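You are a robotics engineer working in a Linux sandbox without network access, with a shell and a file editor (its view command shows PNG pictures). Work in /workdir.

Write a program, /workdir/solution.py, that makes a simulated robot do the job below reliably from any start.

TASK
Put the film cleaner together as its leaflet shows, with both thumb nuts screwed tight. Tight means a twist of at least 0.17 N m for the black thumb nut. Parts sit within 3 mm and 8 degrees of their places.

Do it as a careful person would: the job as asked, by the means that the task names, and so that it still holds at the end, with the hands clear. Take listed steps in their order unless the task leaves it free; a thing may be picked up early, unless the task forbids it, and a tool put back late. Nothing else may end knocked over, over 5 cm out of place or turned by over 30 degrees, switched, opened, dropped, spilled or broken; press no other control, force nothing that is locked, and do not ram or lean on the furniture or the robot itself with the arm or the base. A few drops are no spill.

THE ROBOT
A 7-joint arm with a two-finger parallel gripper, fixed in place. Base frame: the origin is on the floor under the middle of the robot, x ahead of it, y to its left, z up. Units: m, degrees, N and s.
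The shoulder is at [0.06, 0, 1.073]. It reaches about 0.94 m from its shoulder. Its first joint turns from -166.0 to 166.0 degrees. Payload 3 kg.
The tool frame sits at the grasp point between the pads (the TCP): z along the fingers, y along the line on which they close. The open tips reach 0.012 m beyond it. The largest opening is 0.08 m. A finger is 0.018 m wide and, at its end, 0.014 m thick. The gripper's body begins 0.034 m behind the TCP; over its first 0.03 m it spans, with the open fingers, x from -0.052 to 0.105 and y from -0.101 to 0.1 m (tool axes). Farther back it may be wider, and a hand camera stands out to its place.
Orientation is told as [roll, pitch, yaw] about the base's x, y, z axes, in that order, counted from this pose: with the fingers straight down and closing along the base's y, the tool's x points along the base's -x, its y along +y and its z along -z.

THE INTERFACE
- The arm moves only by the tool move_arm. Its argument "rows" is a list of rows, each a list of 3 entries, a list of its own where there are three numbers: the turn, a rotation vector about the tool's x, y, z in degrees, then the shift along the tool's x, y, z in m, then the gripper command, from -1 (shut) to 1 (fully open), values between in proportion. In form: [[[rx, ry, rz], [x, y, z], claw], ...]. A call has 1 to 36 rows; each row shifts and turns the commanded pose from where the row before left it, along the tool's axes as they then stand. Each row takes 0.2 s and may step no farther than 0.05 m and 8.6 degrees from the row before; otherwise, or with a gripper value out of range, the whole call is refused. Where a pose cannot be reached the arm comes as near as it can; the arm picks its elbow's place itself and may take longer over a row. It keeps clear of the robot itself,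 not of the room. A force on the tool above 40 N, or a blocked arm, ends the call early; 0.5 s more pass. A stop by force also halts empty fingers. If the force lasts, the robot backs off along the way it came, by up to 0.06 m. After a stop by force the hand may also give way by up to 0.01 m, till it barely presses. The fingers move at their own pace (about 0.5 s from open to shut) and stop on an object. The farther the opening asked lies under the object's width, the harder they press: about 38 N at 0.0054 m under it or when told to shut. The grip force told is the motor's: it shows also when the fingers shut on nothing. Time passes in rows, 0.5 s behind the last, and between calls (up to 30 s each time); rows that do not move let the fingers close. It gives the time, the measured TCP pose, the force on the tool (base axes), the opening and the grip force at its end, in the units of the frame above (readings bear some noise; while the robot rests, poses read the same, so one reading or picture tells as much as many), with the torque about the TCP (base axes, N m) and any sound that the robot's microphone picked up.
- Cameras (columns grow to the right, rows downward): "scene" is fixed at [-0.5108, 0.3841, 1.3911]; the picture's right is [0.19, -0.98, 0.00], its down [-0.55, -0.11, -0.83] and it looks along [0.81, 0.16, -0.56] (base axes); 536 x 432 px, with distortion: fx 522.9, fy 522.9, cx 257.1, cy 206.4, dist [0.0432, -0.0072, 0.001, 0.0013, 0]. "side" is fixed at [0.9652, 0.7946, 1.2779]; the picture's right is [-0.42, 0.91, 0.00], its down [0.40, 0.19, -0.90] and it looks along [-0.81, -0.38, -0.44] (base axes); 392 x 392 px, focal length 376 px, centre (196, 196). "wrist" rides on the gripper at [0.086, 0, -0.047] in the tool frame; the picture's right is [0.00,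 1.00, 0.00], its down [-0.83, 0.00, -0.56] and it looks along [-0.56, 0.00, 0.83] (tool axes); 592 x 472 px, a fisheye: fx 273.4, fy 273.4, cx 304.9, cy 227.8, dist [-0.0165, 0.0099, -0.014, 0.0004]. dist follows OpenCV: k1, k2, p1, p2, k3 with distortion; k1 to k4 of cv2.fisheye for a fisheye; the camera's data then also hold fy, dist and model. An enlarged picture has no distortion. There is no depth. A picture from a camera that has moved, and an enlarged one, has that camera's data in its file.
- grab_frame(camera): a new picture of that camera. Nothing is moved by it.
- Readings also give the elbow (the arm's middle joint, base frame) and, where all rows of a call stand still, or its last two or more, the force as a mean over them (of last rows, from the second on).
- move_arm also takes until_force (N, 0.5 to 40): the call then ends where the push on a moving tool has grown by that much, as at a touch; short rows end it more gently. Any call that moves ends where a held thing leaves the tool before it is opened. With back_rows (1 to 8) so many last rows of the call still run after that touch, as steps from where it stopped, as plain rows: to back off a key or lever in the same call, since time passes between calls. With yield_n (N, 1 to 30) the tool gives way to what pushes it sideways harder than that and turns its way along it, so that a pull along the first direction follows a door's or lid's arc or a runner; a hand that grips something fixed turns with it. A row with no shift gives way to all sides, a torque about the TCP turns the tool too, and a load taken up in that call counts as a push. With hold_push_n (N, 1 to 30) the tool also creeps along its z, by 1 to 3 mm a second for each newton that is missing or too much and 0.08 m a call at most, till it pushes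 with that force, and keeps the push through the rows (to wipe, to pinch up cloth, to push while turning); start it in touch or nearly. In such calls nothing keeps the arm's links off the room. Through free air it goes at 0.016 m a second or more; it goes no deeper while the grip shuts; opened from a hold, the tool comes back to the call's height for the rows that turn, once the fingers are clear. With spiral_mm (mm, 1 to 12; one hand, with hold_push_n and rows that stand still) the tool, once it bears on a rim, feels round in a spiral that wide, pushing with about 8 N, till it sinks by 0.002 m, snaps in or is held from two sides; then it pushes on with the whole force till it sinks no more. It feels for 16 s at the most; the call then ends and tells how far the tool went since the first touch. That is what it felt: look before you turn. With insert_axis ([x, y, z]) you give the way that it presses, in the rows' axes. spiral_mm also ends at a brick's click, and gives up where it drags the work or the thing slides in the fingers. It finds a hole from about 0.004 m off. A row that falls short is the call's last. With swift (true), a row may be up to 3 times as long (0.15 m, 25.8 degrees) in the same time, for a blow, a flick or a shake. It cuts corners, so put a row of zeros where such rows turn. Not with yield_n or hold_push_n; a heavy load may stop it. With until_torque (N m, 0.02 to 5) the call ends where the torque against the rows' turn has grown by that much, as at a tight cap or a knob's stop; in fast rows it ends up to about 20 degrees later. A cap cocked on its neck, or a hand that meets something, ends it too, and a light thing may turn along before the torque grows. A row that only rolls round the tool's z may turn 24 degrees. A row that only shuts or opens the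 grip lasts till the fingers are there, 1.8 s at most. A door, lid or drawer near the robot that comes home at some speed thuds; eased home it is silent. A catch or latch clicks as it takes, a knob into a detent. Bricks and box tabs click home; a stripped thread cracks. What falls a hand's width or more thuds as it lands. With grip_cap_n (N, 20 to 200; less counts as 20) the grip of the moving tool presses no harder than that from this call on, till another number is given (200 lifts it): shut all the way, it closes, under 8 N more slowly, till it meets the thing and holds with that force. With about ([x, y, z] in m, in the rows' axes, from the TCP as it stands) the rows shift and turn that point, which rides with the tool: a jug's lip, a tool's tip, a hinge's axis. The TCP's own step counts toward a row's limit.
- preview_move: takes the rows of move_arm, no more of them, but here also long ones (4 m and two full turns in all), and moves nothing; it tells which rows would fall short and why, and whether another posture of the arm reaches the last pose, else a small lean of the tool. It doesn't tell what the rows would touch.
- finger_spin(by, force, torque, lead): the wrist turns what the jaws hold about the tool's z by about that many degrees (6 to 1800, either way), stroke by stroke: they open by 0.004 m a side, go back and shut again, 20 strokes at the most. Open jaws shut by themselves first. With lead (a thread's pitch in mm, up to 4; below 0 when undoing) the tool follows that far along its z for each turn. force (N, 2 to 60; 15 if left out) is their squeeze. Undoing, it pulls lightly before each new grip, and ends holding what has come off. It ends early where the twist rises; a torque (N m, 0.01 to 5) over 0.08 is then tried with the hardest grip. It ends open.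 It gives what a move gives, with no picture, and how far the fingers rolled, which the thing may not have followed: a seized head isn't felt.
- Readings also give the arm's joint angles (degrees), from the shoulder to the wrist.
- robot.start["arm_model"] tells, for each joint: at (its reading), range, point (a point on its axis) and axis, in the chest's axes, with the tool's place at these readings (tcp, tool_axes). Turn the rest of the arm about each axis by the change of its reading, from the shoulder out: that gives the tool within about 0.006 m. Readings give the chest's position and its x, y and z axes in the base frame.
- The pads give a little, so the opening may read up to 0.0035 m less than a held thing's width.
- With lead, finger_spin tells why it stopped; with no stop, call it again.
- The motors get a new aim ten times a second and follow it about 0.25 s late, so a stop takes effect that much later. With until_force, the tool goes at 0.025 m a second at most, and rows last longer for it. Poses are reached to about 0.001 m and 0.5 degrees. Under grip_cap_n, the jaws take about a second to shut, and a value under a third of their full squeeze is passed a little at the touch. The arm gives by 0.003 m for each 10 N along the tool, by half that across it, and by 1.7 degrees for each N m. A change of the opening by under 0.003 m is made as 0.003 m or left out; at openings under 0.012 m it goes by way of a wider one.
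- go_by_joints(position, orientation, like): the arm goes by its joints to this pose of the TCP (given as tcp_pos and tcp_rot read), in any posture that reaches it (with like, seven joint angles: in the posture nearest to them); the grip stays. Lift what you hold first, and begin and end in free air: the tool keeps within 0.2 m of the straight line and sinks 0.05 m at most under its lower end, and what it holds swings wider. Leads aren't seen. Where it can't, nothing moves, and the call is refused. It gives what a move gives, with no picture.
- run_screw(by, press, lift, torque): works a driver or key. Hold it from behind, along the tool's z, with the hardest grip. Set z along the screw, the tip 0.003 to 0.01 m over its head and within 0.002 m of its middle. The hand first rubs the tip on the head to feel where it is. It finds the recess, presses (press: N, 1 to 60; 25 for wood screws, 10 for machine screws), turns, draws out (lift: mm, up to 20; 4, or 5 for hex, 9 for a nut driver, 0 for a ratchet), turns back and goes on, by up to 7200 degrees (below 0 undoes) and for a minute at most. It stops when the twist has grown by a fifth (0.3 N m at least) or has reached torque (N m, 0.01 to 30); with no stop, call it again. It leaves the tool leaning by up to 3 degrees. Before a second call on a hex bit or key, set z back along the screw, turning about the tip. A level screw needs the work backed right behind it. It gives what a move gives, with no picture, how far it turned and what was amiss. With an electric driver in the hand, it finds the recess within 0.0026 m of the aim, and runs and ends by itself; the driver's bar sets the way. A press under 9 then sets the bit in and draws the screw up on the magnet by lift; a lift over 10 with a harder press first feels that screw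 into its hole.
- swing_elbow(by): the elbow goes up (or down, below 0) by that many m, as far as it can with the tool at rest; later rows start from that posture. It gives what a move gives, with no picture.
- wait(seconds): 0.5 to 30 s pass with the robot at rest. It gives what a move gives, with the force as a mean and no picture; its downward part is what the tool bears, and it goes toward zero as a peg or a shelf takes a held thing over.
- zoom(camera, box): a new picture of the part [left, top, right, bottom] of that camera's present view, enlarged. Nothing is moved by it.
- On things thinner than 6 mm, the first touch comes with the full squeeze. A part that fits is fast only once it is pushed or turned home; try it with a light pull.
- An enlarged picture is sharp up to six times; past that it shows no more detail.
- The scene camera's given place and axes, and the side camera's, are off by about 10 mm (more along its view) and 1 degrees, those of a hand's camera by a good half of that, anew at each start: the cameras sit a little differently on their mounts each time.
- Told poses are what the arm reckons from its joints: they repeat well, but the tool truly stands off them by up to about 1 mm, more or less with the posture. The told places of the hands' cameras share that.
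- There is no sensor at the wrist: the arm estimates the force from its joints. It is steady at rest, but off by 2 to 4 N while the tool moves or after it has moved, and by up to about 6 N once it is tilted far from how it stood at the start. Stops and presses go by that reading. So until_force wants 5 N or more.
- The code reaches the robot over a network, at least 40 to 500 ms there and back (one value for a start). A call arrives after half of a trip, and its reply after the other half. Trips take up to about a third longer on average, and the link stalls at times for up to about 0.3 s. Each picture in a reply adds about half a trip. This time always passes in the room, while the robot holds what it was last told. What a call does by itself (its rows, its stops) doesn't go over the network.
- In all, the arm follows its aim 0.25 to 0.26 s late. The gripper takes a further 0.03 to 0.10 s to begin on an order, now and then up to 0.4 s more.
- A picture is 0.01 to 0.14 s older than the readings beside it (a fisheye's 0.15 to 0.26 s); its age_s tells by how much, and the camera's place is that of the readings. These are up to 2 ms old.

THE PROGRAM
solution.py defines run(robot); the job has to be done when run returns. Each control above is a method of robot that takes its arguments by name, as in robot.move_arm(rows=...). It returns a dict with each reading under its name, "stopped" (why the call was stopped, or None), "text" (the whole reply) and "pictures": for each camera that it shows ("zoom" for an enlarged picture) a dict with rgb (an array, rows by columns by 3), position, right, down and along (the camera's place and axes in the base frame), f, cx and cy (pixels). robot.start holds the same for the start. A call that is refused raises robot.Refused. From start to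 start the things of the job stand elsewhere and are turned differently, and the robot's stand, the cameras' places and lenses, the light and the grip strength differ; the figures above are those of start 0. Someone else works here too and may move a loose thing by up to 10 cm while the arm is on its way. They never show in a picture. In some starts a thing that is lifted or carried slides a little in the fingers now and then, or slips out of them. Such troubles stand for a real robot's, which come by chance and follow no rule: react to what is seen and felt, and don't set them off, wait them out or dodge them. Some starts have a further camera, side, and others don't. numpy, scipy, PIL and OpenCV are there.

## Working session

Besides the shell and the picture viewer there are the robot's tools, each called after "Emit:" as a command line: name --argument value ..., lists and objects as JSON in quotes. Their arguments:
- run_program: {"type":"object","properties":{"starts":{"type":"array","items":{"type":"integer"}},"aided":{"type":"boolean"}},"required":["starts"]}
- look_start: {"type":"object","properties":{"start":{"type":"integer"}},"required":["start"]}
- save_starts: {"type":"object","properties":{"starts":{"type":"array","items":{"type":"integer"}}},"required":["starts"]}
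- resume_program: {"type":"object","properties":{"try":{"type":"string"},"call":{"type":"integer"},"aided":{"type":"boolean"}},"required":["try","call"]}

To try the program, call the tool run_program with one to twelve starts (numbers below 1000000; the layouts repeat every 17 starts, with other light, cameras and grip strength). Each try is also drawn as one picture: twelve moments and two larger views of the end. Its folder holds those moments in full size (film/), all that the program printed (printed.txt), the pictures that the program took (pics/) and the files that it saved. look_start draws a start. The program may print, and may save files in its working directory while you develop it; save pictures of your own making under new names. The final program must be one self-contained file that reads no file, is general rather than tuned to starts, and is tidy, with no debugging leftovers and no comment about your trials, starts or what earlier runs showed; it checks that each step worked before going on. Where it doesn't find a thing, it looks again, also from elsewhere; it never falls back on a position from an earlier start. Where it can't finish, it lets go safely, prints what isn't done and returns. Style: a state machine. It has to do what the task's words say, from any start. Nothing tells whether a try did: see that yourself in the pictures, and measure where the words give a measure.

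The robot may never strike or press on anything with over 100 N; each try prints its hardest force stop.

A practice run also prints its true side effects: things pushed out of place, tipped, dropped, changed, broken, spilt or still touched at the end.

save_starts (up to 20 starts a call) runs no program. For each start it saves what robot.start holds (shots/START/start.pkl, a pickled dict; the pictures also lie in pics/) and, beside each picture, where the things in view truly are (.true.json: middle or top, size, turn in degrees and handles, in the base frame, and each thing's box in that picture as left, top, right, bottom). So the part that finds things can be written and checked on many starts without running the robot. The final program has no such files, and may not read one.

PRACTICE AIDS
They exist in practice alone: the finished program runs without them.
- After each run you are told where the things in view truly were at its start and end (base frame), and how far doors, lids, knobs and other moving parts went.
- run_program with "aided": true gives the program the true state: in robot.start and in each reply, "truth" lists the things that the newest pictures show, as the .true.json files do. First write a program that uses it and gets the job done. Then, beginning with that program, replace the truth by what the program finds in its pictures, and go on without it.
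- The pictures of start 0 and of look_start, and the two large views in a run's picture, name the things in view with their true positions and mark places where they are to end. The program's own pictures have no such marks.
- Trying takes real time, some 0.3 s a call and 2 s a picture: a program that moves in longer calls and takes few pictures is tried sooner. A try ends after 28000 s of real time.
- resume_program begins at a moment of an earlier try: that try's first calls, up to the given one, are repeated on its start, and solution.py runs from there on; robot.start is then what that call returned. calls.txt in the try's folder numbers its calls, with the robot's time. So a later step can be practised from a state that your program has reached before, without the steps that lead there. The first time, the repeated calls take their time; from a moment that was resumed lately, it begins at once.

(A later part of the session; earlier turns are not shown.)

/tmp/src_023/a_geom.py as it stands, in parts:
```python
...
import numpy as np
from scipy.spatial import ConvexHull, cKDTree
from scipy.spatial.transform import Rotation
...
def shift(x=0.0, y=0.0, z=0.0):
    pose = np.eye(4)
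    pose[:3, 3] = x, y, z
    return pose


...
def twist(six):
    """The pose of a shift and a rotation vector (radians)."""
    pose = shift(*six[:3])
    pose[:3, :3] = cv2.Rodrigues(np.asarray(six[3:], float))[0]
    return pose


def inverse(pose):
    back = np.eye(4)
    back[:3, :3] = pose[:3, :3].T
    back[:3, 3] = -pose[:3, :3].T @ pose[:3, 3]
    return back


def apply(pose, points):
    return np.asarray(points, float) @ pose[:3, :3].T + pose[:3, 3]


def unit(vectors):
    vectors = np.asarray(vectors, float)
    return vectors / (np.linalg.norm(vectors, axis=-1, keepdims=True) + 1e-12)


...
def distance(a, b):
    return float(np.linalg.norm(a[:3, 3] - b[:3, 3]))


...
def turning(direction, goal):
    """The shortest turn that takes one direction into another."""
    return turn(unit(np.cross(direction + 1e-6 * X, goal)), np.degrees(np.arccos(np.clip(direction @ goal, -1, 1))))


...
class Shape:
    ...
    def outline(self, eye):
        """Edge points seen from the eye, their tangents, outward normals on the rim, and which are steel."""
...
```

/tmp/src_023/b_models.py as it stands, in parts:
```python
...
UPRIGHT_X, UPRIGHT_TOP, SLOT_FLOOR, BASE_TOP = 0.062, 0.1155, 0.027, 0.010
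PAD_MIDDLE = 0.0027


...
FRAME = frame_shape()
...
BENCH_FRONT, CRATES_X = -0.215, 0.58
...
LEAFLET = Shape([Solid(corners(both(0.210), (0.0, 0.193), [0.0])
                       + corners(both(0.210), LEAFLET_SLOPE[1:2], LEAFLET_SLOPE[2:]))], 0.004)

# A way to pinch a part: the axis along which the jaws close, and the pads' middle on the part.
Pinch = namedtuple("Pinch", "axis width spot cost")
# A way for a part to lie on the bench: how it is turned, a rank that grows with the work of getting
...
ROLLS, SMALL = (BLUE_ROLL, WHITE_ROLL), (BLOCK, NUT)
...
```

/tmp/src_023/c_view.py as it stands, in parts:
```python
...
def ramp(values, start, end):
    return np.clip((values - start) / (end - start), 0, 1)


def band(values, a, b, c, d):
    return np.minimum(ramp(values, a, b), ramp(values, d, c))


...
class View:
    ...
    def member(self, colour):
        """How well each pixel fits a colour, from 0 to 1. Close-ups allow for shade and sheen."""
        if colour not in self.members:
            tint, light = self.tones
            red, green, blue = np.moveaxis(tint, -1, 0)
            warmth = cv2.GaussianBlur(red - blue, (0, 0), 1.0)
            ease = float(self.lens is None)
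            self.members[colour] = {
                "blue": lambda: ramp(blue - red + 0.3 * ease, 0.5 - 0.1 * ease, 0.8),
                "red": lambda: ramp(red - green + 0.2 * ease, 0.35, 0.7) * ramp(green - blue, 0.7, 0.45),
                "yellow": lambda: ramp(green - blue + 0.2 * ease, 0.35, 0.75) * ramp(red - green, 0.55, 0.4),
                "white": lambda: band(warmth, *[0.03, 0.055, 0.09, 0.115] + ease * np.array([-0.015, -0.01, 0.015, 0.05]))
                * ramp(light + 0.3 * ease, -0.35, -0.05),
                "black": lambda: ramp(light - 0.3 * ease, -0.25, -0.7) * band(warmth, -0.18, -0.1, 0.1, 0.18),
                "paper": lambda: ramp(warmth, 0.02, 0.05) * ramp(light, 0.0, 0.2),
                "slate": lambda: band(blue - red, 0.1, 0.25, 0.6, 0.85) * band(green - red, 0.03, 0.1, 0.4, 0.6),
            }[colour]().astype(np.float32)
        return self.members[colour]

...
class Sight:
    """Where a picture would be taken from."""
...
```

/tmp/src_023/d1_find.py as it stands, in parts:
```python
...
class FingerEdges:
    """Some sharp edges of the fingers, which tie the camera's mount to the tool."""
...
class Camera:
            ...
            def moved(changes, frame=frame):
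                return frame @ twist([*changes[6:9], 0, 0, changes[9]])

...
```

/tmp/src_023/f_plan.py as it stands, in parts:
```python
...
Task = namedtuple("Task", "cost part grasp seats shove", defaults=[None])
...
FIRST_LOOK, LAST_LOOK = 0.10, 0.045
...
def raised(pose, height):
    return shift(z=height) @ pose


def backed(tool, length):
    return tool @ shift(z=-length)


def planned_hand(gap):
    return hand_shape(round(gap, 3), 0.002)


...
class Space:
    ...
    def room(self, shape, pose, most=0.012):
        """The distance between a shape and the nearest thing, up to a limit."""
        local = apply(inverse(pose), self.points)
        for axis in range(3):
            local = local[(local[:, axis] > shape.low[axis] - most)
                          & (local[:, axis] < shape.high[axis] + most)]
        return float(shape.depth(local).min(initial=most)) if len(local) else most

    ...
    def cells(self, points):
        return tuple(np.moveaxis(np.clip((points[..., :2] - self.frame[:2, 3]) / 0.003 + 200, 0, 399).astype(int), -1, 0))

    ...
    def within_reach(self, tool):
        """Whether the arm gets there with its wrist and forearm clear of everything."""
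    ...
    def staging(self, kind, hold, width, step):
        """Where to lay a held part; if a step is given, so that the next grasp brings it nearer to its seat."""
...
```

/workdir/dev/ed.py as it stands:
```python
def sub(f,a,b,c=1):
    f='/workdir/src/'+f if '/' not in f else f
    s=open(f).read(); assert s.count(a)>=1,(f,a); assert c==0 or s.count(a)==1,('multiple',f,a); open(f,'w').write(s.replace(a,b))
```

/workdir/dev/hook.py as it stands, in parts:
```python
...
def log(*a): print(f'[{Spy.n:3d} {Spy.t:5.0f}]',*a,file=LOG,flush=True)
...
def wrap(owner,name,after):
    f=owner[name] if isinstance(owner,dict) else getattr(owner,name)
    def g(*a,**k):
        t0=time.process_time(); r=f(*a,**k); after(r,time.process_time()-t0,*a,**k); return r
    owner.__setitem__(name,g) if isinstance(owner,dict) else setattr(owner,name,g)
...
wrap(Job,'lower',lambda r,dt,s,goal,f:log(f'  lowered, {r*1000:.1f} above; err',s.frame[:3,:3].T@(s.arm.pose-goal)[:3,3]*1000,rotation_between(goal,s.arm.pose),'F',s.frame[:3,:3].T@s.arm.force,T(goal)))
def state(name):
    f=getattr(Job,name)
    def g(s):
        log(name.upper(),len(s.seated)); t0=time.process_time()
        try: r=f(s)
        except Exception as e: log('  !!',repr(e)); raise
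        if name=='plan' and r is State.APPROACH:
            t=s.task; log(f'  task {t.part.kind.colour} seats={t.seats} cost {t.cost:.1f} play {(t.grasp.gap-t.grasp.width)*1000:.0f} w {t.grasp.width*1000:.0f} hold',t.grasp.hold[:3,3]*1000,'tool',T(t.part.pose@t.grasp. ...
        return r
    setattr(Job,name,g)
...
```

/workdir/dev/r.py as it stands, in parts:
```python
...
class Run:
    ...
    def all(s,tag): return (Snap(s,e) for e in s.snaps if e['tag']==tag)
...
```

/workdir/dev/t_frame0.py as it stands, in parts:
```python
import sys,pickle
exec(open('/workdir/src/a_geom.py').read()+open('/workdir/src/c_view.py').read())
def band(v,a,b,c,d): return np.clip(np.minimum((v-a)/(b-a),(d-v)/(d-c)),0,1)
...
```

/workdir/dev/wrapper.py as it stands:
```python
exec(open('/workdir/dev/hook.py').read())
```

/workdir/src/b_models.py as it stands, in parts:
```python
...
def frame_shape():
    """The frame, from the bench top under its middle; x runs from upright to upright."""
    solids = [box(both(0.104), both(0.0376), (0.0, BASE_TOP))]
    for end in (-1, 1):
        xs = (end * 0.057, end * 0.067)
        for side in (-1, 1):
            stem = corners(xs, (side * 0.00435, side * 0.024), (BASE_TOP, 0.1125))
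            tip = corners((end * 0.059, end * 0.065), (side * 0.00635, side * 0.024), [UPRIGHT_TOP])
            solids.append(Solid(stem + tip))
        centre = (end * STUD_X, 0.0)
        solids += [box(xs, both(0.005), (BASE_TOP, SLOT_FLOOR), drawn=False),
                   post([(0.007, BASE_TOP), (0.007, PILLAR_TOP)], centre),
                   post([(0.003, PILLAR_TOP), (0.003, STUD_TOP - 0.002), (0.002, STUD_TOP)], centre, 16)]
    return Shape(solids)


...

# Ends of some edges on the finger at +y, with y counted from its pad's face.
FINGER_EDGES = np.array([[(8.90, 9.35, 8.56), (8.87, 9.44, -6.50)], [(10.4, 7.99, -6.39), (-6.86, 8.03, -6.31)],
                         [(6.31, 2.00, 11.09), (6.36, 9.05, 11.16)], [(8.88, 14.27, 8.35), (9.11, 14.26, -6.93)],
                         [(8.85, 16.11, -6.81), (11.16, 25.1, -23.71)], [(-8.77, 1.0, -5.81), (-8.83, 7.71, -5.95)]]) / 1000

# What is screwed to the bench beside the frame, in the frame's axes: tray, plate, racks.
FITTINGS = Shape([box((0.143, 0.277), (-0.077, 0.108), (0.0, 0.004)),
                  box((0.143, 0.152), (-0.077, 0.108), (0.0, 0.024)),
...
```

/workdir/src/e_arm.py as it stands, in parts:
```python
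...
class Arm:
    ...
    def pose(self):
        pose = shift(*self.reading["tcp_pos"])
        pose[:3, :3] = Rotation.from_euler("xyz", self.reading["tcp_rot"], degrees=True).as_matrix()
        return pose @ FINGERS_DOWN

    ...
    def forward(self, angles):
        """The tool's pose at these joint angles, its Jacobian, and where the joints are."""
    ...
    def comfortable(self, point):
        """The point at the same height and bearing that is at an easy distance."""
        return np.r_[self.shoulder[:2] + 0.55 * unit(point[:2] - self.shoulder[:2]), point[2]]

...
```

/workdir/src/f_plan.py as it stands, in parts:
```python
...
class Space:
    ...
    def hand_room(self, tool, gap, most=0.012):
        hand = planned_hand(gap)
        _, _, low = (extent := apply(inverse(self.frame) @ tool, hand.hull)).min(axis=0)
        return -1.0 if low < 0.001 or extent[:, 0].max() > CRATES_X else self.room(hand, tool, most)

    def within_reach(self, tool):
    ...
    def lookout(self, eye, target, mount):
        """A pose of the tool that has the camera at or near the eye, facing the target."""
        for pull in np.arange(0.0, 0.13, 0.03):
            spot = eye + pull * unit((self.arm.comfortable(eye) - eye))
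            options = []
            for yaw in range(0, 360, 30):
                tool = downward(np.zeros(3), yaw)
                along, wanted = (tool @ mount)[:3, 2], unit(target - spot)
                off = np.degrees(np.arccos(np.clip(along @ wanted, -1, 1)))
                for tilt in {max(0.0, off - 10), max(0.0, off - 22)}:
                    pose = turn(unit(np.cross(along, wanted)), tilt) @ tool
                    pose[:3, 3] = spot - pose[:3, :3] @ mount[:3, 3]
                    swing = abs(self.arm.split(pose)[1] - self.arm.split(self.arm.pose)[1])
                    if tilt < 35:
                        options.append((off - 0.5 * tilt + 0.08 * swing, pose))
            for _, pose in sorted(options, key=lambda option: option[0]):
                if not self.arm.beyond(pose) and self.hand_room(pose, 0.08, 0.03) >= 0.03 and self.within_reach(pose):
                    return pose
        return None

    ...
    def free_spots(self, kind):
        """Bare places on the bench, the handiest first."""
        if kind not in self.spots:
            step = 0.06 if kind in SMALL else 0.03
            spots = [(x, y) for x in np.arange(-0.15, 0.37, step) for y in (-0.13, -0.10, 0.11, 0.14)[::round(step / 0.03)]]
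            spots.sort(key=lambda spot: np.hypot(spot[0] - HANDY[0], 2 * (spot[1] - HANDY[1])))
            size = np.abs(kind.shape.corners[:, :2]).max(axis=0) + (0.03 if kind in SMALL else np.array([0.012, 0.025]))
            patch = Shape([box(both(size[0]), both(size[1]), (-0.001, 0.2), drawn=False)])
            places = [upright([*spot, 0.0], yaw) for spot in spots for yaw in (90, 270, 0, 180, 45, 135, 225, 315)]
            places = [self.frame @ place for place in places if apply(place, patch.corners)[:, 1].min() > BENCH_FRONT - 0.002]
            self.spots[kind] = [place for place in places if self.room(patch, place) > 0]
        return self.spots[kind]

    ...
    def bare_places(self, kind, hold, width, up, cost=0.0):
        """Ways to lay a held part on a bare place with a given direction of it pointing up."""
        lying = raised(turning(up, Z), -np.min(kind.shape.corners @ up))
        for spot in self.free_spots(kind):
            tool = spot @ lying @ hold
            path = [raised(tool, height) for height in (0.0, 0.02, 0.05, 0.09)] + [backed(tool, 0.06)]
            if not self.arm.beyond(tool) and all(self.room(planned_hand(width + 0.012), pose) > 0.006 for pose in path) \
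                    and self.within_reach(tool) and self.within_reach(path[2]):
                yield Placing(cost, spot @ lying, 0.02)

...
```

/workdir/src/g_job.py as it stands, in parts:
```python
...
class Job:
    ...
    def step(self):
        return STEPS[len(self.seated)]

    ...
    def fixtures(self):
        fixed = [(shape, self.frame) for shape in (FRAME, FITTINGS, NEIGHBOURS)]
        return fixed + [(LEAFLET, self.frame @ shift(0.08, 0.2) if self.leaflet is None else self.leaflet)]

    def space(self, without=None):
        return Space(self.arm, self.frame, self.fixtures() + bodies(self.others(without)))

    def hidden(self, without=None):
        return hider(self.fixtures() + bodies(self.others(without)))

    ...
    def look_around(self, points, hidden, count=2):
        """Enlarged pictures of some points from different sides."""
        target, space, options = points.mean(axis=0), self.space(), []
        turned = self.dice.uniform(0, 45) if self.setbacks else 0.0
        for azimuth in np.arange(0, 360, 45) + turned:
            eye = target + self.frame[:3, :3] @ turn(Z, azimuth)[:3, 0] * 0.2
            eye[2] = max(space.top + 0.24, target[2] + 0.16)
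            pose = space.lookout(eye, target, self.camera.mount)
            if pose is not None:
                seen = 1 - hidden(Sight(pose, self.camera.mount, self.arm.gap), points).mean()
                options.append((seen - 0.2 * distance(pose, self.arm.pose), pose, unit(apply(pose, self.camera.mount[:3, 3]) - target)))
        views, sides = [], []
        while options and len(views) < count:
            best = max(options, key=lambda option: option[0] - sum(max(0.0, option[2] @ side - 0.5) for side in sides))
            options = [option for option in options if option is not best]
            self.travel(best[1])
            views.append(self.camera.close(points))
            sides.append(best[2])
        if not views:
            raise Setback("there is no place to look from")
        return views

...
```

```bash
cd /workdir && cat src/d1_find.py
```

```text
# ---------------------------------------------------------------- finding things

# A part as the pictures show it, and how well they bear it out (0 to 1).
Find = namedtuple("Find", "part score")
SURE = 0.45

# Where loose parts are sought, in the frame's axes: low over the bench, and all over the frame.
VOXELS = np.vstack([grid((-0.20, 0.46), (-0.25, 0.38), 0.004, np.arange(0.006, 0.04, 0.005)),
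                    grid(both(0.13), both(0.09), 0.004, np.arange(0.041, 0.17, 0.005))])


def bodies(parts):
    return [(part.kind.shape, part.pose) for part in parts]


def spot_frame(view, middle, half, step, yaws):
    """The best place for the frame's base plate, by its colour, and how well it stands out."""
    ticks = np.arange(-half, half, step)
    xs, ys = np.meshgrid(middle[0] + ticks, middle[1] + ticks)
    pixels = view.project(np.stack([xs, ys, np.full_like(xs, BENCH_HEIGHT + BASE_TOP)], -1))
    slate = view.sample(view.member("slate"), pixels) * view.covers(pixels)
    ticks = np.arange(-round(0.144 / step), round(0.144 / step) + 1) * step
    offsets = np.stack(np.meshgrid(ticks, ticks), -1)
    options = []
    for yaw in yaws:
        outside = np.max(np.abs(offsets @ turn(Z, yaw)[:2, :2]) - FRAME.high[:2], axis=2)
        plate, border = outside < 0, (outside > 0.002) & (outside < 0.025)
        response = cv2.filter2D(slate, -1, (plate / plate.sum() - border / border.sum()).astype(np.float32))
        best = np.unravel_index(response.argmax(), response.shape)
        options.append((response[best], upright([xs[best], ys[best], BENCH_HEIGHT], yaw)))
    return max(options, key=lambda option: option[0])


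def find_leaflet(views, frame):
    """Where the leaflet stands, by the white margin along its lower edge and its sides."""
    along, up = np.linspace(-0.2, 0.2, 40), np.linspace(0.01, 0.1, 10)[:, None] * unit(LEAFLET_SLOPE)
    margin = np.vstack([np.outer(along, X) + 0.005 * unit(LEAFLET_SLOPE), up + 0.205 * X, up - 0.205 * X])
    beside = np.vstack([np.outer(along, X) - 0.005 * Y, up + 0.216 * X, up - 0.216 * X])

    def contrast(pose):
        total = 0.0
        for view in views:
            inner, outer = (view.project(apply(frame @ pose, points)) for points in (margin, beside))
            paper = view.member("paper")
            total += np.sum((view.lookup(paper, inner) - view.lookup(paper, outer)) * view.covers(inner))
        return total / len(views) / len(margin)

    pose = shift(0.08, 0.22)
    for step in (0.004, 0.001):
        pose = max((pose @ shift(y=k * step) @ turn(Z, 400 * step * j)
                    for k in range(-22, 23) for j in range(-7, 8)), key=contrast)
        pose = max((pose @ shift(x=k * step) for k in range(-45, 46)), key=contrast)
    edged, _, _ = align(views, LEAFLET, frame @ pose, hider([(FRAME, frame)]), (0.005, 0.004, 0.003, 0.002, 0.002),
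                        (0.004, 0.004, 0.0001, 0.01, 0.01, 1.5))
    return edged @ shift(y=-LEAFLET_CARD), contrast(pose)


def align(views, shape, guess, hidden, reaches, spread, axes=None, colour=None, start=(0, 0, 0)):
    """Moves a shape from a guess to where the views show it, starting with a given shift.

    The spread gives the expected shifts (m) and turns (degrees) along the axes, the base's if none.
    """
    pivot = shift(*guess[:3, 3])
    if axes is not None:
        pivot[:3, :3] = axes[:3, :3]
    local = inverse(pivot) @ guess
    sightings = [(view, shape, lambda changes, seen=inverse(view.pose) @ pivot: seen @ twist(changes) @ local)
                 for view in views]
    spread = [*spread[:3], *np.radians(spread[3:])]
    changes, support, detail = fit(sightings, spread, reaches, hidden, colour, [*start, 0, 0, 0])
    return pivot @ twist(changes) @ local, support, detail


def anchor(view, frame, hidden):
    """Corrects the pose of a close-up by the frame's edges in it."""
    seen, _, _ = align([view], FRAME, frame, hidden, (0.003, 0.002, 0.0015, 0.001, 0.001),
                       (0.0012, 0.0012, 0.0012, 0.03, 0.03, 0.1))
    view.carrier = frame @ inverse(seen) @ view.carrier


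def filled(views, part, hidden):
    """How much of what should be seen of a part has its colour."""
    points = apply(part.pose, part.kind.core)
    values = []
    for view in views:
        pixels = view.project(points)
        pixels = pixels[view.covers(pixels) & ~hidden(view, points)]
        values.extend(view.lookup(view.member(part.kind.colour), pixels))
    return np.sum(values) / max(len(values), 0.2 * len(points))


def match(views, guess, hidden, reaches, spread=(0.01, 0.01, 0.01, 6, 6, 17), axes=None, start=(0, 0, 0)):
    """Finds a part near a guess. A roll keeps the guess's turn about its own axis."""
    kind = guess.kind
    pose, support, detail = align(views, kind.shape, guess.pose, hidden, reaches, spread, axes, kind.colour, start)
    if kind in ROLLS:
        pose[:3, 1] = unit(np.cross(guess.pose[:3, 2], pose[:3, 0]))
        pose[:3, 2] = np.cross(pose[:3, 0], pose[:3, 1])
    part = Part(kind, pose)
    if views[0].lens is None:
        sheen = 0.45 if kind is NUT else 0.0
        return Find(part, (0.6 * support + 0.4 * detail) * min(1.0, sheen + filled(views, part, hidden) / 0.6))
    return Find(part, (0.8 * support + 0.2 * detail) * filled(views, part, hidden))


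def best_of(finds):
    return max(finds, key=lambda find: find.score)


def long_guesses(kind, cloud):
    """Poses of a roll or the bridge along the fullest line through a cloud, and its points."""
    half, thick = kind.core[:, 0].max(), kind.shape.high[1] + 0.003
    ends = cloud[np.random.default_rng(0).integers(len(cloud), size=(150, 2))]
    middles, axes = ends.mean(axis=1), unit(ends[:, 1] - ends[:, 0])
    for _ in range(4):
        offsets = cloud - middles[:, None]
        along = np.einsum("ijk,ik->ij", offsets, axes)
        near = (np.abs(along) < half + 0.02) & (np.sum(offsets ** 2, axis=2) - along ** 2 < thick ** 2)
        near = near[np.argmax(near.sum(axis=1) * (np.abs(axes[:, 2]) < 0.9))]
        middles = cloud[near].mean(axis=0, keepdims=True)
        axes = np.linalg.svd(cloud[near] - middles, full_matrices=False)[2][:1]
    middle, axis = middles[0], axes[0]
    low, high = np.percentile((cloud[near] - middle) @ axis, [1, 99])
    places = [(low + high) / 2] + ([low + half, high - half] if abs(high - low - 2 * half) > 0.012 else [])
    rolls = (0, 45, 90, -45) if kind is BRIDGE and middle[2] > BENCH_HEIGHT + 0.011 else (0,)
    return [upright(middle + place * axis, heading(axis)) @ turn(Y, slant(axis) - 90) @ turn(X, roll)
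            for place in places for roll in rolls], near


def small_guesses(kind, cloud, views):
    """Poses of a block or nut where a cloud is most like a blob, and the points there."""
    contrast = 0.0
    for view in views:
        local, member = apply(inverse(view.pose), cloud)[:, None], view.member(kind.colour)
        inner, outer = (view.lookup(member, view.pixels(local + ring(radius, 0.0, 10))).mean(axis=1)
                        for radius in (0.005, 0.018))
        contrast += np.maximum(inner - outer, 0) ** 2 * view.covers(view.pixels(local[:, 0]))
    middle = cloud[np.argmax(contrast)]
    near = np.linalg.norm((cloud - middle) * [1, 1, 0.5], axis=1) < 0.016
    tips = [0] * 4 if kind is BLOCK else [90] * 4 + [0]
    return [upright(middle - 0.002 * Z, 45 * k) @ turn(X, tip) for k, tip in enumerate(tips)], near


def settled(part, top):
    """A roll or the bridge that is all but flat on the bench, laid flat; others no lower than they can be."""
    pose, height = part.pose.copy(), part.kind.shape.high[2]
    if part.kind in SMALL:
        pose[2, 3] = max(pose[2, 3], top + 0.0075)
    elif pose[2, 3] + 0.05 * abs(pose[2, 0]) < top + height + 0.0025:
        pose = upright([*pose[:2, 3], top + height], heading(pose[:3, 0]))
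    return Part(part.kind, pose)


def plausible(part, things, mirages):
    """From 1 down to 0, as a part reaches into other things or is where a look has found nothing."""
    core = apply(part.pose, part.kind.core)
    inside = np.any([shape.depth(apply(inverse(pose), core)) < 0 for shape, pose in things], axis=0)
    refuted = sum(other.kind is part.kind and distance(other.pose, part.pose) < 0.012 for other in mirages)
    return ramp(inside.mean(), 0.4, 0.1) * 0.75 ** refuted


def find_parts(views, frame, leaflet, seated, mirages):
    """The loose parts that the views agree on."""
    voxels = apply(frame, VOXELS)
    pixels = [view.project(voxels).astype(np.float32) for view in views]
    inside = np.array([view.covers(spots) for view, spots in zip(views, pixels)])
    found = []
    for kind in KINDS:
        alike = [part for part in seated if part.kind is kind]
        wanted = kind.count - len(alike)
        if not wanted:
            continue
        things = [(FRAME, frame), (FITTINGS, frame)] + bodies(seated + [find.part for find in found])
        hidden = hider(things)
        before = hider([(LEAFLET, leaflet)] + bodies(alike))
        votes = inside * [view.lookup(view.member(kind.colour), spots) for view, spots in zip(views, pixels)]
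        likely = np.flatnonzero(votes.sum(axis=0) > 1.2)
        cloud, votes = voxels[likely], votes[:, likely]
        seen = inside[:, likely] & [~hidden(view, cloud) & ~before(view, 2 * cloud - view.eye) for view in views]
        cloud = cloud[np.sum(votes * seen, axis=0) > np.maximum(1.2, 0.65 * seen.sum(axis=0))]
        finds = []
        for _ in range(wanted + (8 if kind is NUT else 3)):
            if len(cloud) < 8 or sum(find.score > 0.7 for find in finds) >= wanted:
                break
            guesses, near = small_guesses(kind, cloud, views) if kind in SMALL else long_guesses(kind, cloud)
            rough = best_of(match(views, Part(kind, pose), hidden, (0.008, 0.006, 0.004)) for pose in guesses)
            find = match(views, rough.part, hidden, (0.004, 0.003, 0.002))
            find = Find(find.part, find.score * plausible(find.part, things, mirages))
            if find.score > SURE:
                near |= kind.shape.depth(apply(inverse(find.part.pose), cloud)) < 0.006
            cloud = cloud[~near]
            twins = [other for other in finds if distance(find.part.pose, other.part.pose) < 0.014]
            finds = [other for other in finds if not any(other is twin for twin in twins)] + [best_of(twins + [find])]
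        finds = [find for find in finds if find.score > 0.3
                 and all(distance(find.part.pose, part.pose) > 0.012 for part in alike)]
        found += sorted(finds, key=lambda find: -find.score)[:wanted]
    return [settled(find.part, frame[2, 3]) for find in found]


def pinpoint(views, kind, poses, hidden, slack, spread, axes=None, tries=2):
    """Finds in close-ups a part that is within some slack (along the axes) of one of the poses."""
    shifts = np.array(corners(*(np.linspace(-half, half, 2 * round(half / 0.0014) + 1) for half in slack)))
    doubt = 0.04 * np.sum((shifts / slack) ** 2, axis=1)
    turned = shifts if axes is None else shifts @ axes[:3, :3].T
    scores = np.array([scan(views, kind.shape, pose, hidden, turned) - doubt for pose in poses])
    reaches = (0.002, 0.0015, 0.001, 0.001, 0.0007)
    return [match(views, Part(kind, poses[k]), hidden, reaches, spread, axes, shifts[scores[k].argmax()])
            for k in np.argsort(-scores.max(axis=1))[:tries]]


def find_lie(views, part, hidden, floating):
    """Tries every way in which a block or nut can lie. Floating tells how far a pose is from rest."""
    kind = part.kind
    middle = np.maximum(part.pose[:3, 3], [-9, -9, BENCH_HEIGHT + 0.010])
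    poses = [upright(middle, yaw) @ rest.pose for rest in kind.rests for yaw in rest.yaws]
    finds = pinpoint(views, kind, poses, hidden, (0.009, 0.009, 0.006), (0.006, 0.006, 0.004, 10, 10, 10), tries=12)
    return best_of(Find(find.part, find.score - 30 * np.clip(floating(find.part) - 0.002, 0, 0.004)) for find in finds)


def find_held(view, held, tool, hidden):
    """A part in the fingers, which may have slid or swung between the pads."""
    kind, spread = held.kind, (0.0006, 0.001, 0.0006, 1.5, 2, 1.5)
    find, = pinpoint([view], kind, [tool @ held.pose], hidden, (0.003, 0.0015, 0.003), spread, tool)
    spread = (0.003, 0.001, 0.003, 1.5, 2, 1.5)
    swings = [tool @ turn(Y, pitch) @ held.pose for pitch in np.arange(-30, 31, 5 if kind in SMALL else 2)]
    slid = best_of(pinpoint([view], kind, swings, hidden, (0.010, 0.0015, 0.008), spread, tool, 4))
    return slid if slid.score > find.score + 0.06 else find


def find_near(views, part, hidden):
    """A part that is about where it was seen before."""
    poses = [about(part.pose[:3, 3], yaw) @ part.pose for yaw in (0, -2, 2, -4, 4)]
    return best_of(pinpoint(views, part.kind, poses, hidden, (0.007, 0.007, 0.003), (0.004, 0.004, 0.001, 1.5, 1.5, 3)))


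def find_seated(views, kind, seat, hidden):
    """A part in or a little above its seat."""
    poses = [raised(seat, 0.003) @ turn(Z, yaw) for yaw in ((0, 10, 20) if kind is NUT else (0,))]
    return best_of(pinpoint(views, kind, poses, hidden, (0.003, 0.003, 0.006), (0.003, 0.003, 0.005, 4, 4, 4), seat))


class FingerEdges:
    """Some sharp edges of the fingers, which tie the camera's mount to the tool."""

    def __init__(self, gap):
        ends = np.vstack([(FINGER_EDGES + gap / 2 * Y) * [1, side, 1] for side in (-1, 1)])
        self.points = np.linspace(ends[:, 0], ends[:, 1], 14)[1:-1].reshape(-1, 3)
        self.tangents = np.tile(unit(ends[:, 1] - ends[:, 0]), (12, 1))

    def outline(self, eye):
        return self.points, self.tangents, np.zeros_like(self.points), np.zeros(len(self.points), bool)


class Camera:
    """The hand's camera. Its true mount and the tint of the bench are measured on the job."""

    def __init__(self, robot, arm):
        self.robot, self.arm = robot, arm
        picture = robot.start["pictures"]["wrist"]
        self.mount = self.told_mount = inverse(arm.pose) @ told_pose(picture)
        self.lens = View(picture, self)
        self.bench = self.bench_tint = None

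    def wide(self):
        return View(self.robot.grab_frame(camera="wrist")["pictures"]["wrist"], self, self.arm.gap)

    def close(self, points, margin=0.012):
        """An enlarged picture of where these points are, as far as they are in view."""
        local = apply(inverse(self.arm.pose @ self.mount), points)
        pixels = self.lens.pixels(local[:, None] + ring(margin, 0.0, 8)).reshape(-1, 2)
        pixels = pixels[self.lens.covers(pixels)]
        if len(pixels) < 8:
            return self.wide()
        middle = (pixels.min(axis=0) + pixels.max(axis=0)) / 2
        half = np.clip(np.ptp(pixels, axis=0).max() / 2, 40, 175)
        middle = np.clip(middle, half, self.lens.size - half)
        window = [int(edge) for edge in (*(middle - half), *(middle + half))]
        return View(self.robot.zoom(camera="wrist", box=window)["pictures"]["zoom"], self, self.arm.gap)

    def rough_mounts(self, fingers):
        """For each depth, the mount that puts the fingers where they are seen; the likeliest first."""
        edges, aside, options = FingerEdges(fingers.gap), grid(both(0.018), both(0.018), 0.0007, [0.0]), []
        for depth in np.arange(-0.021, 0.022, 0.003):
            self.mount = self.told_mount @ shift(z=depth)
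            scores = scan([fingers], edges, fingers.carrier, None, -aside @ fingers.pose[:3, :3].T)
            options.append((scores.max(), self.mount @ shift(*aside[scores.argmax()])))
        return [mount for _, mount in sorted(options, key=lambda option: -option[0])]

    def calibrate(self, frame, wides, closes, fingers):
        """Fits the mount and the frame's pose from several beginnings. Returns that pose and its support."""
        fits, yaws = [], heading(frame[:3, 0]) + np.arange(-3, 3.1, 1.0)
        for view, self.mount in zip(itertools.cycle(wides), self.rough_mounts(fingers)):
            fits.append(self.fit_mount(spot_frame(view, frame[:2, 3], 0.2, 0.002, yaws)[1], wides, closes, fingers))
            if sum(support > 0.7 for support, _, _ in fits) == 2:
                break
        support, self.mount, frame = max(fits, key=lambda fitted: fitted[0])
        return frame, support

    def fit_mount(self, frame, wides, closes, fingers):
        """Moves the mount and the frame together till all pictures agree."""
        mixed = wides[:2] + closes
        for views, weight, sink, reaches in ((wides, 0, 0.002, (12, 12, 8, 8, 6, 4, 4, 3, 2)),
                                             (mixed, 0, 0.005, (3, 2, 2, 1, 1, 0.7)),
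                                             (mixed, 8, 0.003, (2, 1.5, 1, 1, 0.7))):
            def moved(changes, frame=frame):
                return frame @ twist([*changes[6:9], 0, 0, changes[9]])

            sightings = [(view, FRAME, lambda changes, view=view: inverse(view.pose @ twist(changes[:6])) @ moved(changes))
                         for view in views]
            sightings += [(fingers, FingerEdges(fingers.gap), lambda changes: inverse(self.mount @ twist(changes[:6])))] * weight
            spread = [0.003] * 3 + [0.008] * 3 + [0.01, 0.01, sink, 0.03]
            changes, support, _ = fit(sightings, spread, np.array(reaches) / 1000)
            self.mount, frame = self.mount @ twist(changes[:6]), moved(changes)
        return support, self.mount, frame

    def learn_bench(self, view, frame):
        self.bench = apply(frame, grid((-0.18, 0.40), (-0.20, 0.20), 0.005, [0.0]))
        pixels = view.project(self.bench)
        log = np.log(view.lookup(view.rgb, pixels[view.covers(pixels)]) + 8)
        self.bench_tint = np.median(log - log.mean(axis=1, keepdims=True), axis=0)
```

```bash
cd /workdir && python3 - <<'E'
import sys; sys.path.insert(0,'dev')
from ed import sub
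sub('b_models.py',"PAD_MIDDLE = 0.0027\n","THREAD_PITCH, PAD_MIDDLE = 0.001, 0.0027\n")
sub('b_models.py','''LEAFLET_SLOPE[2:]))], 0.004)
''','''LEAFLET_SLOPE[2:]))], 0.004)
# The back of the bench: the leaflet is sought round here, and the hand keeps off till it is found.
BENCH_BACK = shift(0.08, 0.21)
''')
sub('d1_find.py',"    pose = shift(0.08, 0.22)\n","    pose = BENCH_BACK\n")
sub('d1_find.py',"for k in range(-22, 23) for j in range(-7, 8))","for k in range(-25, 26) for j in range(-7, 8))")
sub('g_job.py',"self.frame @ shift(0.08, 0.2) if self.leaflet","self.frame @ BENCH_BACK if self.leaflet")
E
cat > dev/lint.py <<'E'
import ast,glob,re,collections
src=''.join(open(f).read() for f in sorted(glob.glob('/workdir/src/*.py')))
for f in sorted(glob.glob('/workdir/src/*.py')):
    for n,l in enumerate(open(f),1):
        if len(l.rstrip('\n'))>120: print(f[13:],n,len(l)-1,l.strip()[:200])
t=ast.parse(src)
words=collections.Counter(re.findall(r'[A-Za-z_]\w*',src))
names=set()
for n in ast.walk(t):
    if isinstance(n,(ast.FunctionDef,ast.ClassDef)): names.add(n.name)
    if isinstance(n,ast.Name) and isinstance(n.ctx,ast.Store): names.add(n.id)
    if isinstance(n,ast.Attribute) and isinstance(n.ctx,ast.Store): names.add(n.attr)
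    if isinstance(n,ast.alias): names.add(n.asname or n.name)
print('once:',[n for n in names if words[n]==1])
for fn in ast.walk(t):
    if isinstance(fn,ast.FunctionDef):
        st={n.id for n in ast.walk(fn) if isinstance(n,ast.Name) and isinstance(n.ctx,ast.Store)}|{a.arg for a in fn.args.args}
        ld={n.id for n in ast.walk(fn) if isinstance(n,ast.Name) and isinstance(n.ctx,ast.Load)}
        if st-ld-{'_','self'}: print(fn.name,st-ld-{'_','self'})
la={n.attr for n in ast.walk(t) if isinstance(n,ast.Attribute) and isinstance(n.ctx,ast.Load)}
print('attrs',{n.attr for n in ast.walk(t) if isinstance(n,ast.Attribute) and isinstance(n.ctx,ast.Store)}-la)
print('blank', [m.group(2) for m in re.finditer(r'[^\n](\n{1,2}|\n{4,})(# -----.*)',src)])
E
python3 dev/lint.py
```

```text
b_models.py 30 126 collar, shaft = ((0.006, 0.050), (0.006, 0.0548), (0.0048, 0.056)), ((0.004, 0.056), (0.004, 0.0712), (0.0032, 0.072))
b_models.py 66 124 [(8.85, 16.11, -6.81), (11.16, 25.1, -23.71)], [(-8.77, 1.0, -5.81), (-8.83, 7.71, -5.95)]]) / 1000
c_view.py 105 122 "white": lambda: band(warmth, *[0.03, 0.055, 0.09, 0.115] + ease * np.array([-0.015, -0.01, 0.015, 0.05]))
c_view.py 118 122 slopes = [np.linalg.norm(right * np.float32(np.cos(angle)) + down * np.float32(np.sin(angle)), axis=2) / level
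c_view.py 122 125 self.edge_maps[radius] = np.array([cv2.GaussianBlur(cv2.dilate(image, disc), (0, 0), radius) for image in clear])
d0_fit.py 77 121 terms.append(np.column_stack([offset / span, clear, trace.length, main, *slopes, main * trace.scale / span]))
d1_find.py 310 123 sightings = [(view, FRAME, lambda changes, view=view: inverse(view.pose @ twist(changes[:6])) @ moved(changes))
d1_find.py 312 129 sightings += [(fingers, FingerEdges(fingers.gap), lambda changes: inverse(self.mount @ twist(changes[:6])))] * weight
f_plan.py 81 122 widths, costs = np.repeat([(round(pinch.width, 3), pinch.cost) for pinch in kind.pinches], 2 * len(pitches), axis=0).T
f_plan.py 102 129 return in_sight & (np.abs(forward[:, 0]) < 0.6 if kind in ROLLS else (forward[:, 2] < -0.7) & (np.abs(closing[:, 1]) > 0.98))
f_plan.py 142 122 return tuple(np.moveaxis(np.clip((points[..., :2] - self.frame[:2, 3]) / 0.003 + 200, 0, 399).astype(int), -1, 0))
f_plan.py 231 125 if best is None or not all(self.within_reach(pose) for pose in (tool, backed(tool, FIRST_LOOK), raised(tool, 0.04))):
f_plan.py 262 125 if all(room > 0.0003 for room in leaving) and self.within_reach(down) and self.within_reach(raised(tool, entry)):
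f_plan.py 270 124 spots = [(x, y) for x in np.arange(-0.15, 0.37, step) for y in (-0.13, -0.10, 0.11, 0.14)[::round(step / 0.03)]]
f_plan.py 275 126 places = [self.frame @ place for place in places if apply(place, patch.corners)[:, 1].min() > BENCH_FRONT - 0.002]
f_plan.py 290 121 if not self.arm.beyond(tool) and all(self.room(planned_hand(width + 0.012), pose) > 0.006 for pose in path) \
f_plan.py 301 127 tasks = (Task(grasp.cost + placed.cost + 4 * (not seats), part, grasp, seats) for grasp, placed in pairs if placed)
g_job.py 125 136 options.append((seen - 0.2 * distance(pose, self.arm.pose), pose, unit(apply(pose, self.camera.mount[:3, 3]) - target)))
g_job.py 268 125 any(alone.room(part.kind.shape, raised(part.pose, up)) < -0.0025 for up in (0.006, 0.011, 0.018, 0.028)):
g_job.py 376 123 placing = self.space().staging(kind, inverse(self.held.pose), width, self.step if kind is self.step.kind else None)
once: ['give_up', 'find_frame', 'examine', 'recover', 'approach', 'final_check', 'plan', 'check_seat', 'survey', 'spin_down', 'cKDTree', 'grip', 'set_down', 'start_thread']
outline {'eye'}
attrs set()
blank ['# ---------------------------------------------------------------- pictures', '# ---------------------------------------------------------------- matching shapes to edges', '# ---------------------------------------------------------------- the arm']
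```

```bash
cd /workdir && python3 - <<'E'
import sys; sys.path.insert(0,'dev')
from ed import sub
sub('a_geom.py',"from scipy.spatial import ConvexHull, cKDTree","from scipy.spatial import ConvexHull")
b='b_models.py'
sub(b,'''    for end in (-1, 1):
        collar, shaft = ((0.006, 0.050), (0.006, 0.0548), (0.0048, 0.056)), ((0.004, 0.056), (0.004, 0.0712), (0.0032, 0.072))
''','''    collar = (0.006, 0.050), (0.006, 0.0548), (0.0048, 0.056)
    shaft = (0.004, 0.056), (0.004, 0.0712), (0.0032, 0.072)
    for end in (-1, 1):
''')
s=open('src/'+b).read(); a=s.index("# Ends of some edges on the finger"); e=s.index("# What is screwed")
s=s[:a]+'''# Ends of some edges on the finger at +y, with y counted from its pad's face.
FINGER_EDGES = 0.001 * np.array([
    [(8.90, 9.35, 8.56), (8.87, 9.44, -6.50)], [(10.4, 7.99, -6.39), (-6.86, 8.03, -6.31)],
    [(6.31, 2.00, 11.09), (6.36, 9.05, 11.16)], [(8.88, 14.27, 8.35), (9.11, 14.26, -6.93)],
    [(8.85, 16.11, -6.81), (11.16, 25.1, -23.71)], [(-8.77, 1.0, -5.81), (-8.83, 7.71, -5.95)]])

'''+s[e:]
open('src/'+b,'w').write(s)
c='c_view.py'
sub(c,'''            ease = float(self.lens is None)
''','''            ease = float(self.lens is None)
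            cream = (0.015, 0.045, 0.105, 0.165) if ease else (0.03, 0.055, 0.09, 0.115)
''')
sub(c,'''band(warmth, *[0.03, 0.055, 0.09, 0.115] + ease * np.array([-0.015, -0.01, 0.015, 0.05]))
                * ramp(light''','''band(warmth, *cream) * ramp(light''')
sub(c,'''            slopes = [np.linalg.norm(right * np.float32(np.cos(angle)) + down * np.float32(np.sin(angle)), axis=2) / level
                      for angle in np.arange(8) * np.pi / 8]
''','''            slopes = [np.linalg.norm(right * np.cos(angle) + down * np.sin(angle), axis=2) / level
                      for angle in np.float32(np.arange(8) * np.pi / 8)]
''')
sub(c,'''np.array([cv2.GaussianBlur(cv2.dilate(image, disc), (0, 0), radius) for image in clear])''','''np.array([cv2.GaussianBlur(cv2.dilate(image, disc), (0, 0), radius)
                                               for image in clear])''')
sub('d0_fit.py','''            terms.append(np.column_stack([offset / span, clear, trace.length, main, *slopes, main * trace.scale / span]))
''','''            swelling = main * trace.scale / span
            terms.append(np.column_stack([offset / span, clear, trace.length, main, *slopes, swelling]))
''')
d='d1_find.py'
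sub(d,'''            sightings = [(view, FRAME, lambda changes, view=view: inverse(view.pose @ twist(changes[:6])) @ moved(changes))
                         for view in views]
            sightings += [(fingers, FingerEdges(fingers.gap), lambda changes: inverse(self.mount @ twist(changes[:6])))] * weight
''','''            def frame_seen(view):
                return lambda changes: inverse(view.pose @ twist(changes[:6])) @ moved(changes)

            def tool_seen(changes):
                return inverse(self.mount @ twist(changes[:6]))

            sightings = [(view, FRAME, frame_seen(view)) for view in views]
            sightings += [(fingers, FingerEdges(fingers.gap), tool_seen)] * weight
''')
sub(d,"    def outline(self, eye):\n        return self.points,","    def outline(self, _eye):\n        return self.points,")
f='f_plan.py'
sub(f,'''    widths, costs = np.repeat([(round(pinch.width, 3), pinch.cost) for pinch in kind.pinches], 2 * len(pitches), axis=0).T
''','''    each = [(round(pinch.width, 3), pinch.cost) for pinch in kind.pinches]
    widths, costs = np.repeat(each, 2 * len(pitches), axis=0).T
''')
sub(f,'''    return in_sight & (np.abs(forward[:, 0]) < 0.6 if kind in ROLLS else (forward[:, 2] < -0.7) & (np.abs(closing[:, 1]) > 0.98))
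''','''    if kind in ROLLS:
        return in_sight & (np.abs(forward[:, 0]) < 0.6)
    return in_sight & (forward[:, 2] < -0.7) & (np.abs(closing[:, 1]) > 0.98)
''')
sub(f,'''        return tuple(np.moveaxis(np.clip((points[..., :2] - self.frame[:2, 3]) / 0.003 + 200, 0, 399).astype(int), -1, 0))
''','''        cells = np.clip((points[..., :2] - self.frame[:2, 3]) / 0.003 + 200, 0, 399).astype(int)
        return cells[..., 0], cells[..., 1]
''')
sub(f,'''        if best is None or not all(self.within_reach(pose) for pose in (tool, backed(tool, FIRST_LOOK), raised(tool, 0.04))):
''','''        if best is None or not all(map(self.within_reach, (tool, backed(tool, FIRST_LOOK), raised(tool, 0.04)))):
''')
sub(f,'''            if all(room > 0.0003 for room in leaving) and self.within_reach(down) and self.within_reach(raised(tool, entry)):
''','''            if all(room > 0.0003 for room in leaving) and all(map(self.within_reach, (down, raised(tool, entry)))):
''')
sub(f,'''            step = 0.06 if kind in SMALL else 0.03
            spots = [(x, y) for x in np.arange(-0.15, 0.37, step) for y in (-0.13, -0.10, 0.11, 0.14)[::round(step / 0.03)]]
''','''            step, rows = (0.06, (-0.13, 0.11)) if kind in SMALL else (0.03, (-0.13, -0.10, 0.11, 0.14))
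            spots = list(itertools.product(np.arange(-0.15, 0.37, step), rows))
''')
sub(f,'''            places = [self.frame @ place for place in places if apply(place, patch.corners)[:, 1].min() > BENCH_FRONT - 0.002]
''','''            places = [self.frame @ place for place in places
                      if apply(place, patch.corners)[:, 1].min() > BENCH_FRONT - 0.002]
''')
sub(f,'''        lying = raised(turning(up, Z), -np.min(kind.shape.corners @ up))
''','''        lying, hand = raised(turning(up, Z), -np.min(kind.shape.corners @ up)), planned_hand(width + 0.012)
''')
sub(f,"all(self.room(planned_hand(width + 0.012), pose) > 0.006 for pose in path)","all(self.room(hand, pose) > 0.006 for pose in path)")
sub(f,'''            tasks = (Task(grasp.cost + placed.cost + 4 * (not seats), part, grasp, seats) for grasp, placed in pairs if placed)
''','''            tasks = (Task(grasp.cost + placed.cost + 4 * (not seats), part, grasp, seats)
                     for grasp, placed in pairs if placed)
''')
sub(f,'''        _, _, low = (extent := apply(inverse(self.frame) @ tool, hand.hull)).min(axis=0)
        return -1.0 if low < 0.001 or extent[:, 0].max() > CRATES_X else self.room(hand, tool, most)
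''','''        xs, _, zs = apply(inverse(self.frame) @ tool, hand.hull).T
        return -1.0 if zs.min() < 0.001 or xs.max() > CRATES_X else self.room(hand, tool, most)
''')
sub(f,"unit((self.arm.comfortable(eye) - eye))","unit(self.arm.comfortable(eye) - eye)")
g='g_job.py'
sub(g,'''                seen = 1 - hidden(Sight(pose, self.camera.mount, self.arm.gap), points).mean()
                options.append((seen - 0.2 * distance(pose, self.arm.pose), pose, unit(apply(pose, self.camera.mount[:3, 3]) - target)))
''','''                sight = Sight(pose, self.camera.mount, self.arm.gap)
                seen = 1 - hidden(sight, points).mean()
                options.append((seen - 0.2 * distance(pose, self.arm.pose), pose, unit(sight.eye - target)))
''')
sub(g,'''            if other.pose[2, 3] > part.pose[2, 3] and \\
                    any(alone.room(part.kind.shape, raised(part.pose, up)) < -0.0025 for up in (0.006, 0.011, 0.018, 0.028)):
''','''            lifts = (alone.room(part.kind.shape, raised(part.pose, up)) for up in (0.006, 0.011, 0.018, 0.028))
            if other.pose[2, 3] > part.pose[2, 3] and any(room < -0.0025 for room in lifts):
''')
sub(g,'''        placing = self.space().staging(kind, inverse(self.held.pose), width, self.step if kind is self.step.kind else None)
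''','''        step = self.step if kind is self.step.kind else None
        placing = self.space().staging(kind, inverse(self.held.pose), width, step)
''')
for fn in ('c_view.py','d0_fit.py','e_arm.py'):
    s=open('src/'+fn).read(); open('src/'+fn,'w').write('\n\n'+s.lstrip('\n'))
h='dev/hook.py'
sub(h,"def state(name):","wrap(Job,'tighten',lambda r,dt,s:log(f'  borne {s.borne:.2f}',np.array(ROLLED[-34:])*100))\nROLLED=[]\nwrap(Arm,'roll',lambda r,dt,s,d,*a,**k:ROLLED.clear() if d<0 else ROLLED.append(r))\ndef state(name):")
E
python3 dev/lint.py; export OMP_NUM_THREADS=1 OPENBLAS_NUM_THREADS=1; cat dev/wrapper.py; cmp dev/wrapper.py solution.py; grep -n "cKDTree" dev/*.py | head; time python3 dev/t_rand.py 0:3 2>&1 | tail -8; time python3 dev/t_raw.py 2>&1 | tail -5
```

```text
once: ['check_seat', 'examine', 'find_frame', 'start_thread', 'approach', 'survey', 'set_down', 'final_check', 'plan', 'give_up', 'recover', 'spin_down', 'grip']
outline {'_eye'}
attrs set()
blank []
exec(open('/workdir/dev/hook.py').read())
ok   0 L 14 step 5 red [-155. -125.   12.] yaw 10 tilt 180 ['movered'] 2s
ok   1 L 7 step 4 red [-11. 107.  12.] yaw -62 tilt 180 ['movered'] 4s
ok   2 L 14 step 2 blue [ 131. -102.   11.] yaw 9 tilt 0 [] 2s
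real	0m11.250s
user	0m10.789s
sys	0m0.188s

real	0m0.835s
user	0m0.748s
sys	0m0.080s
```

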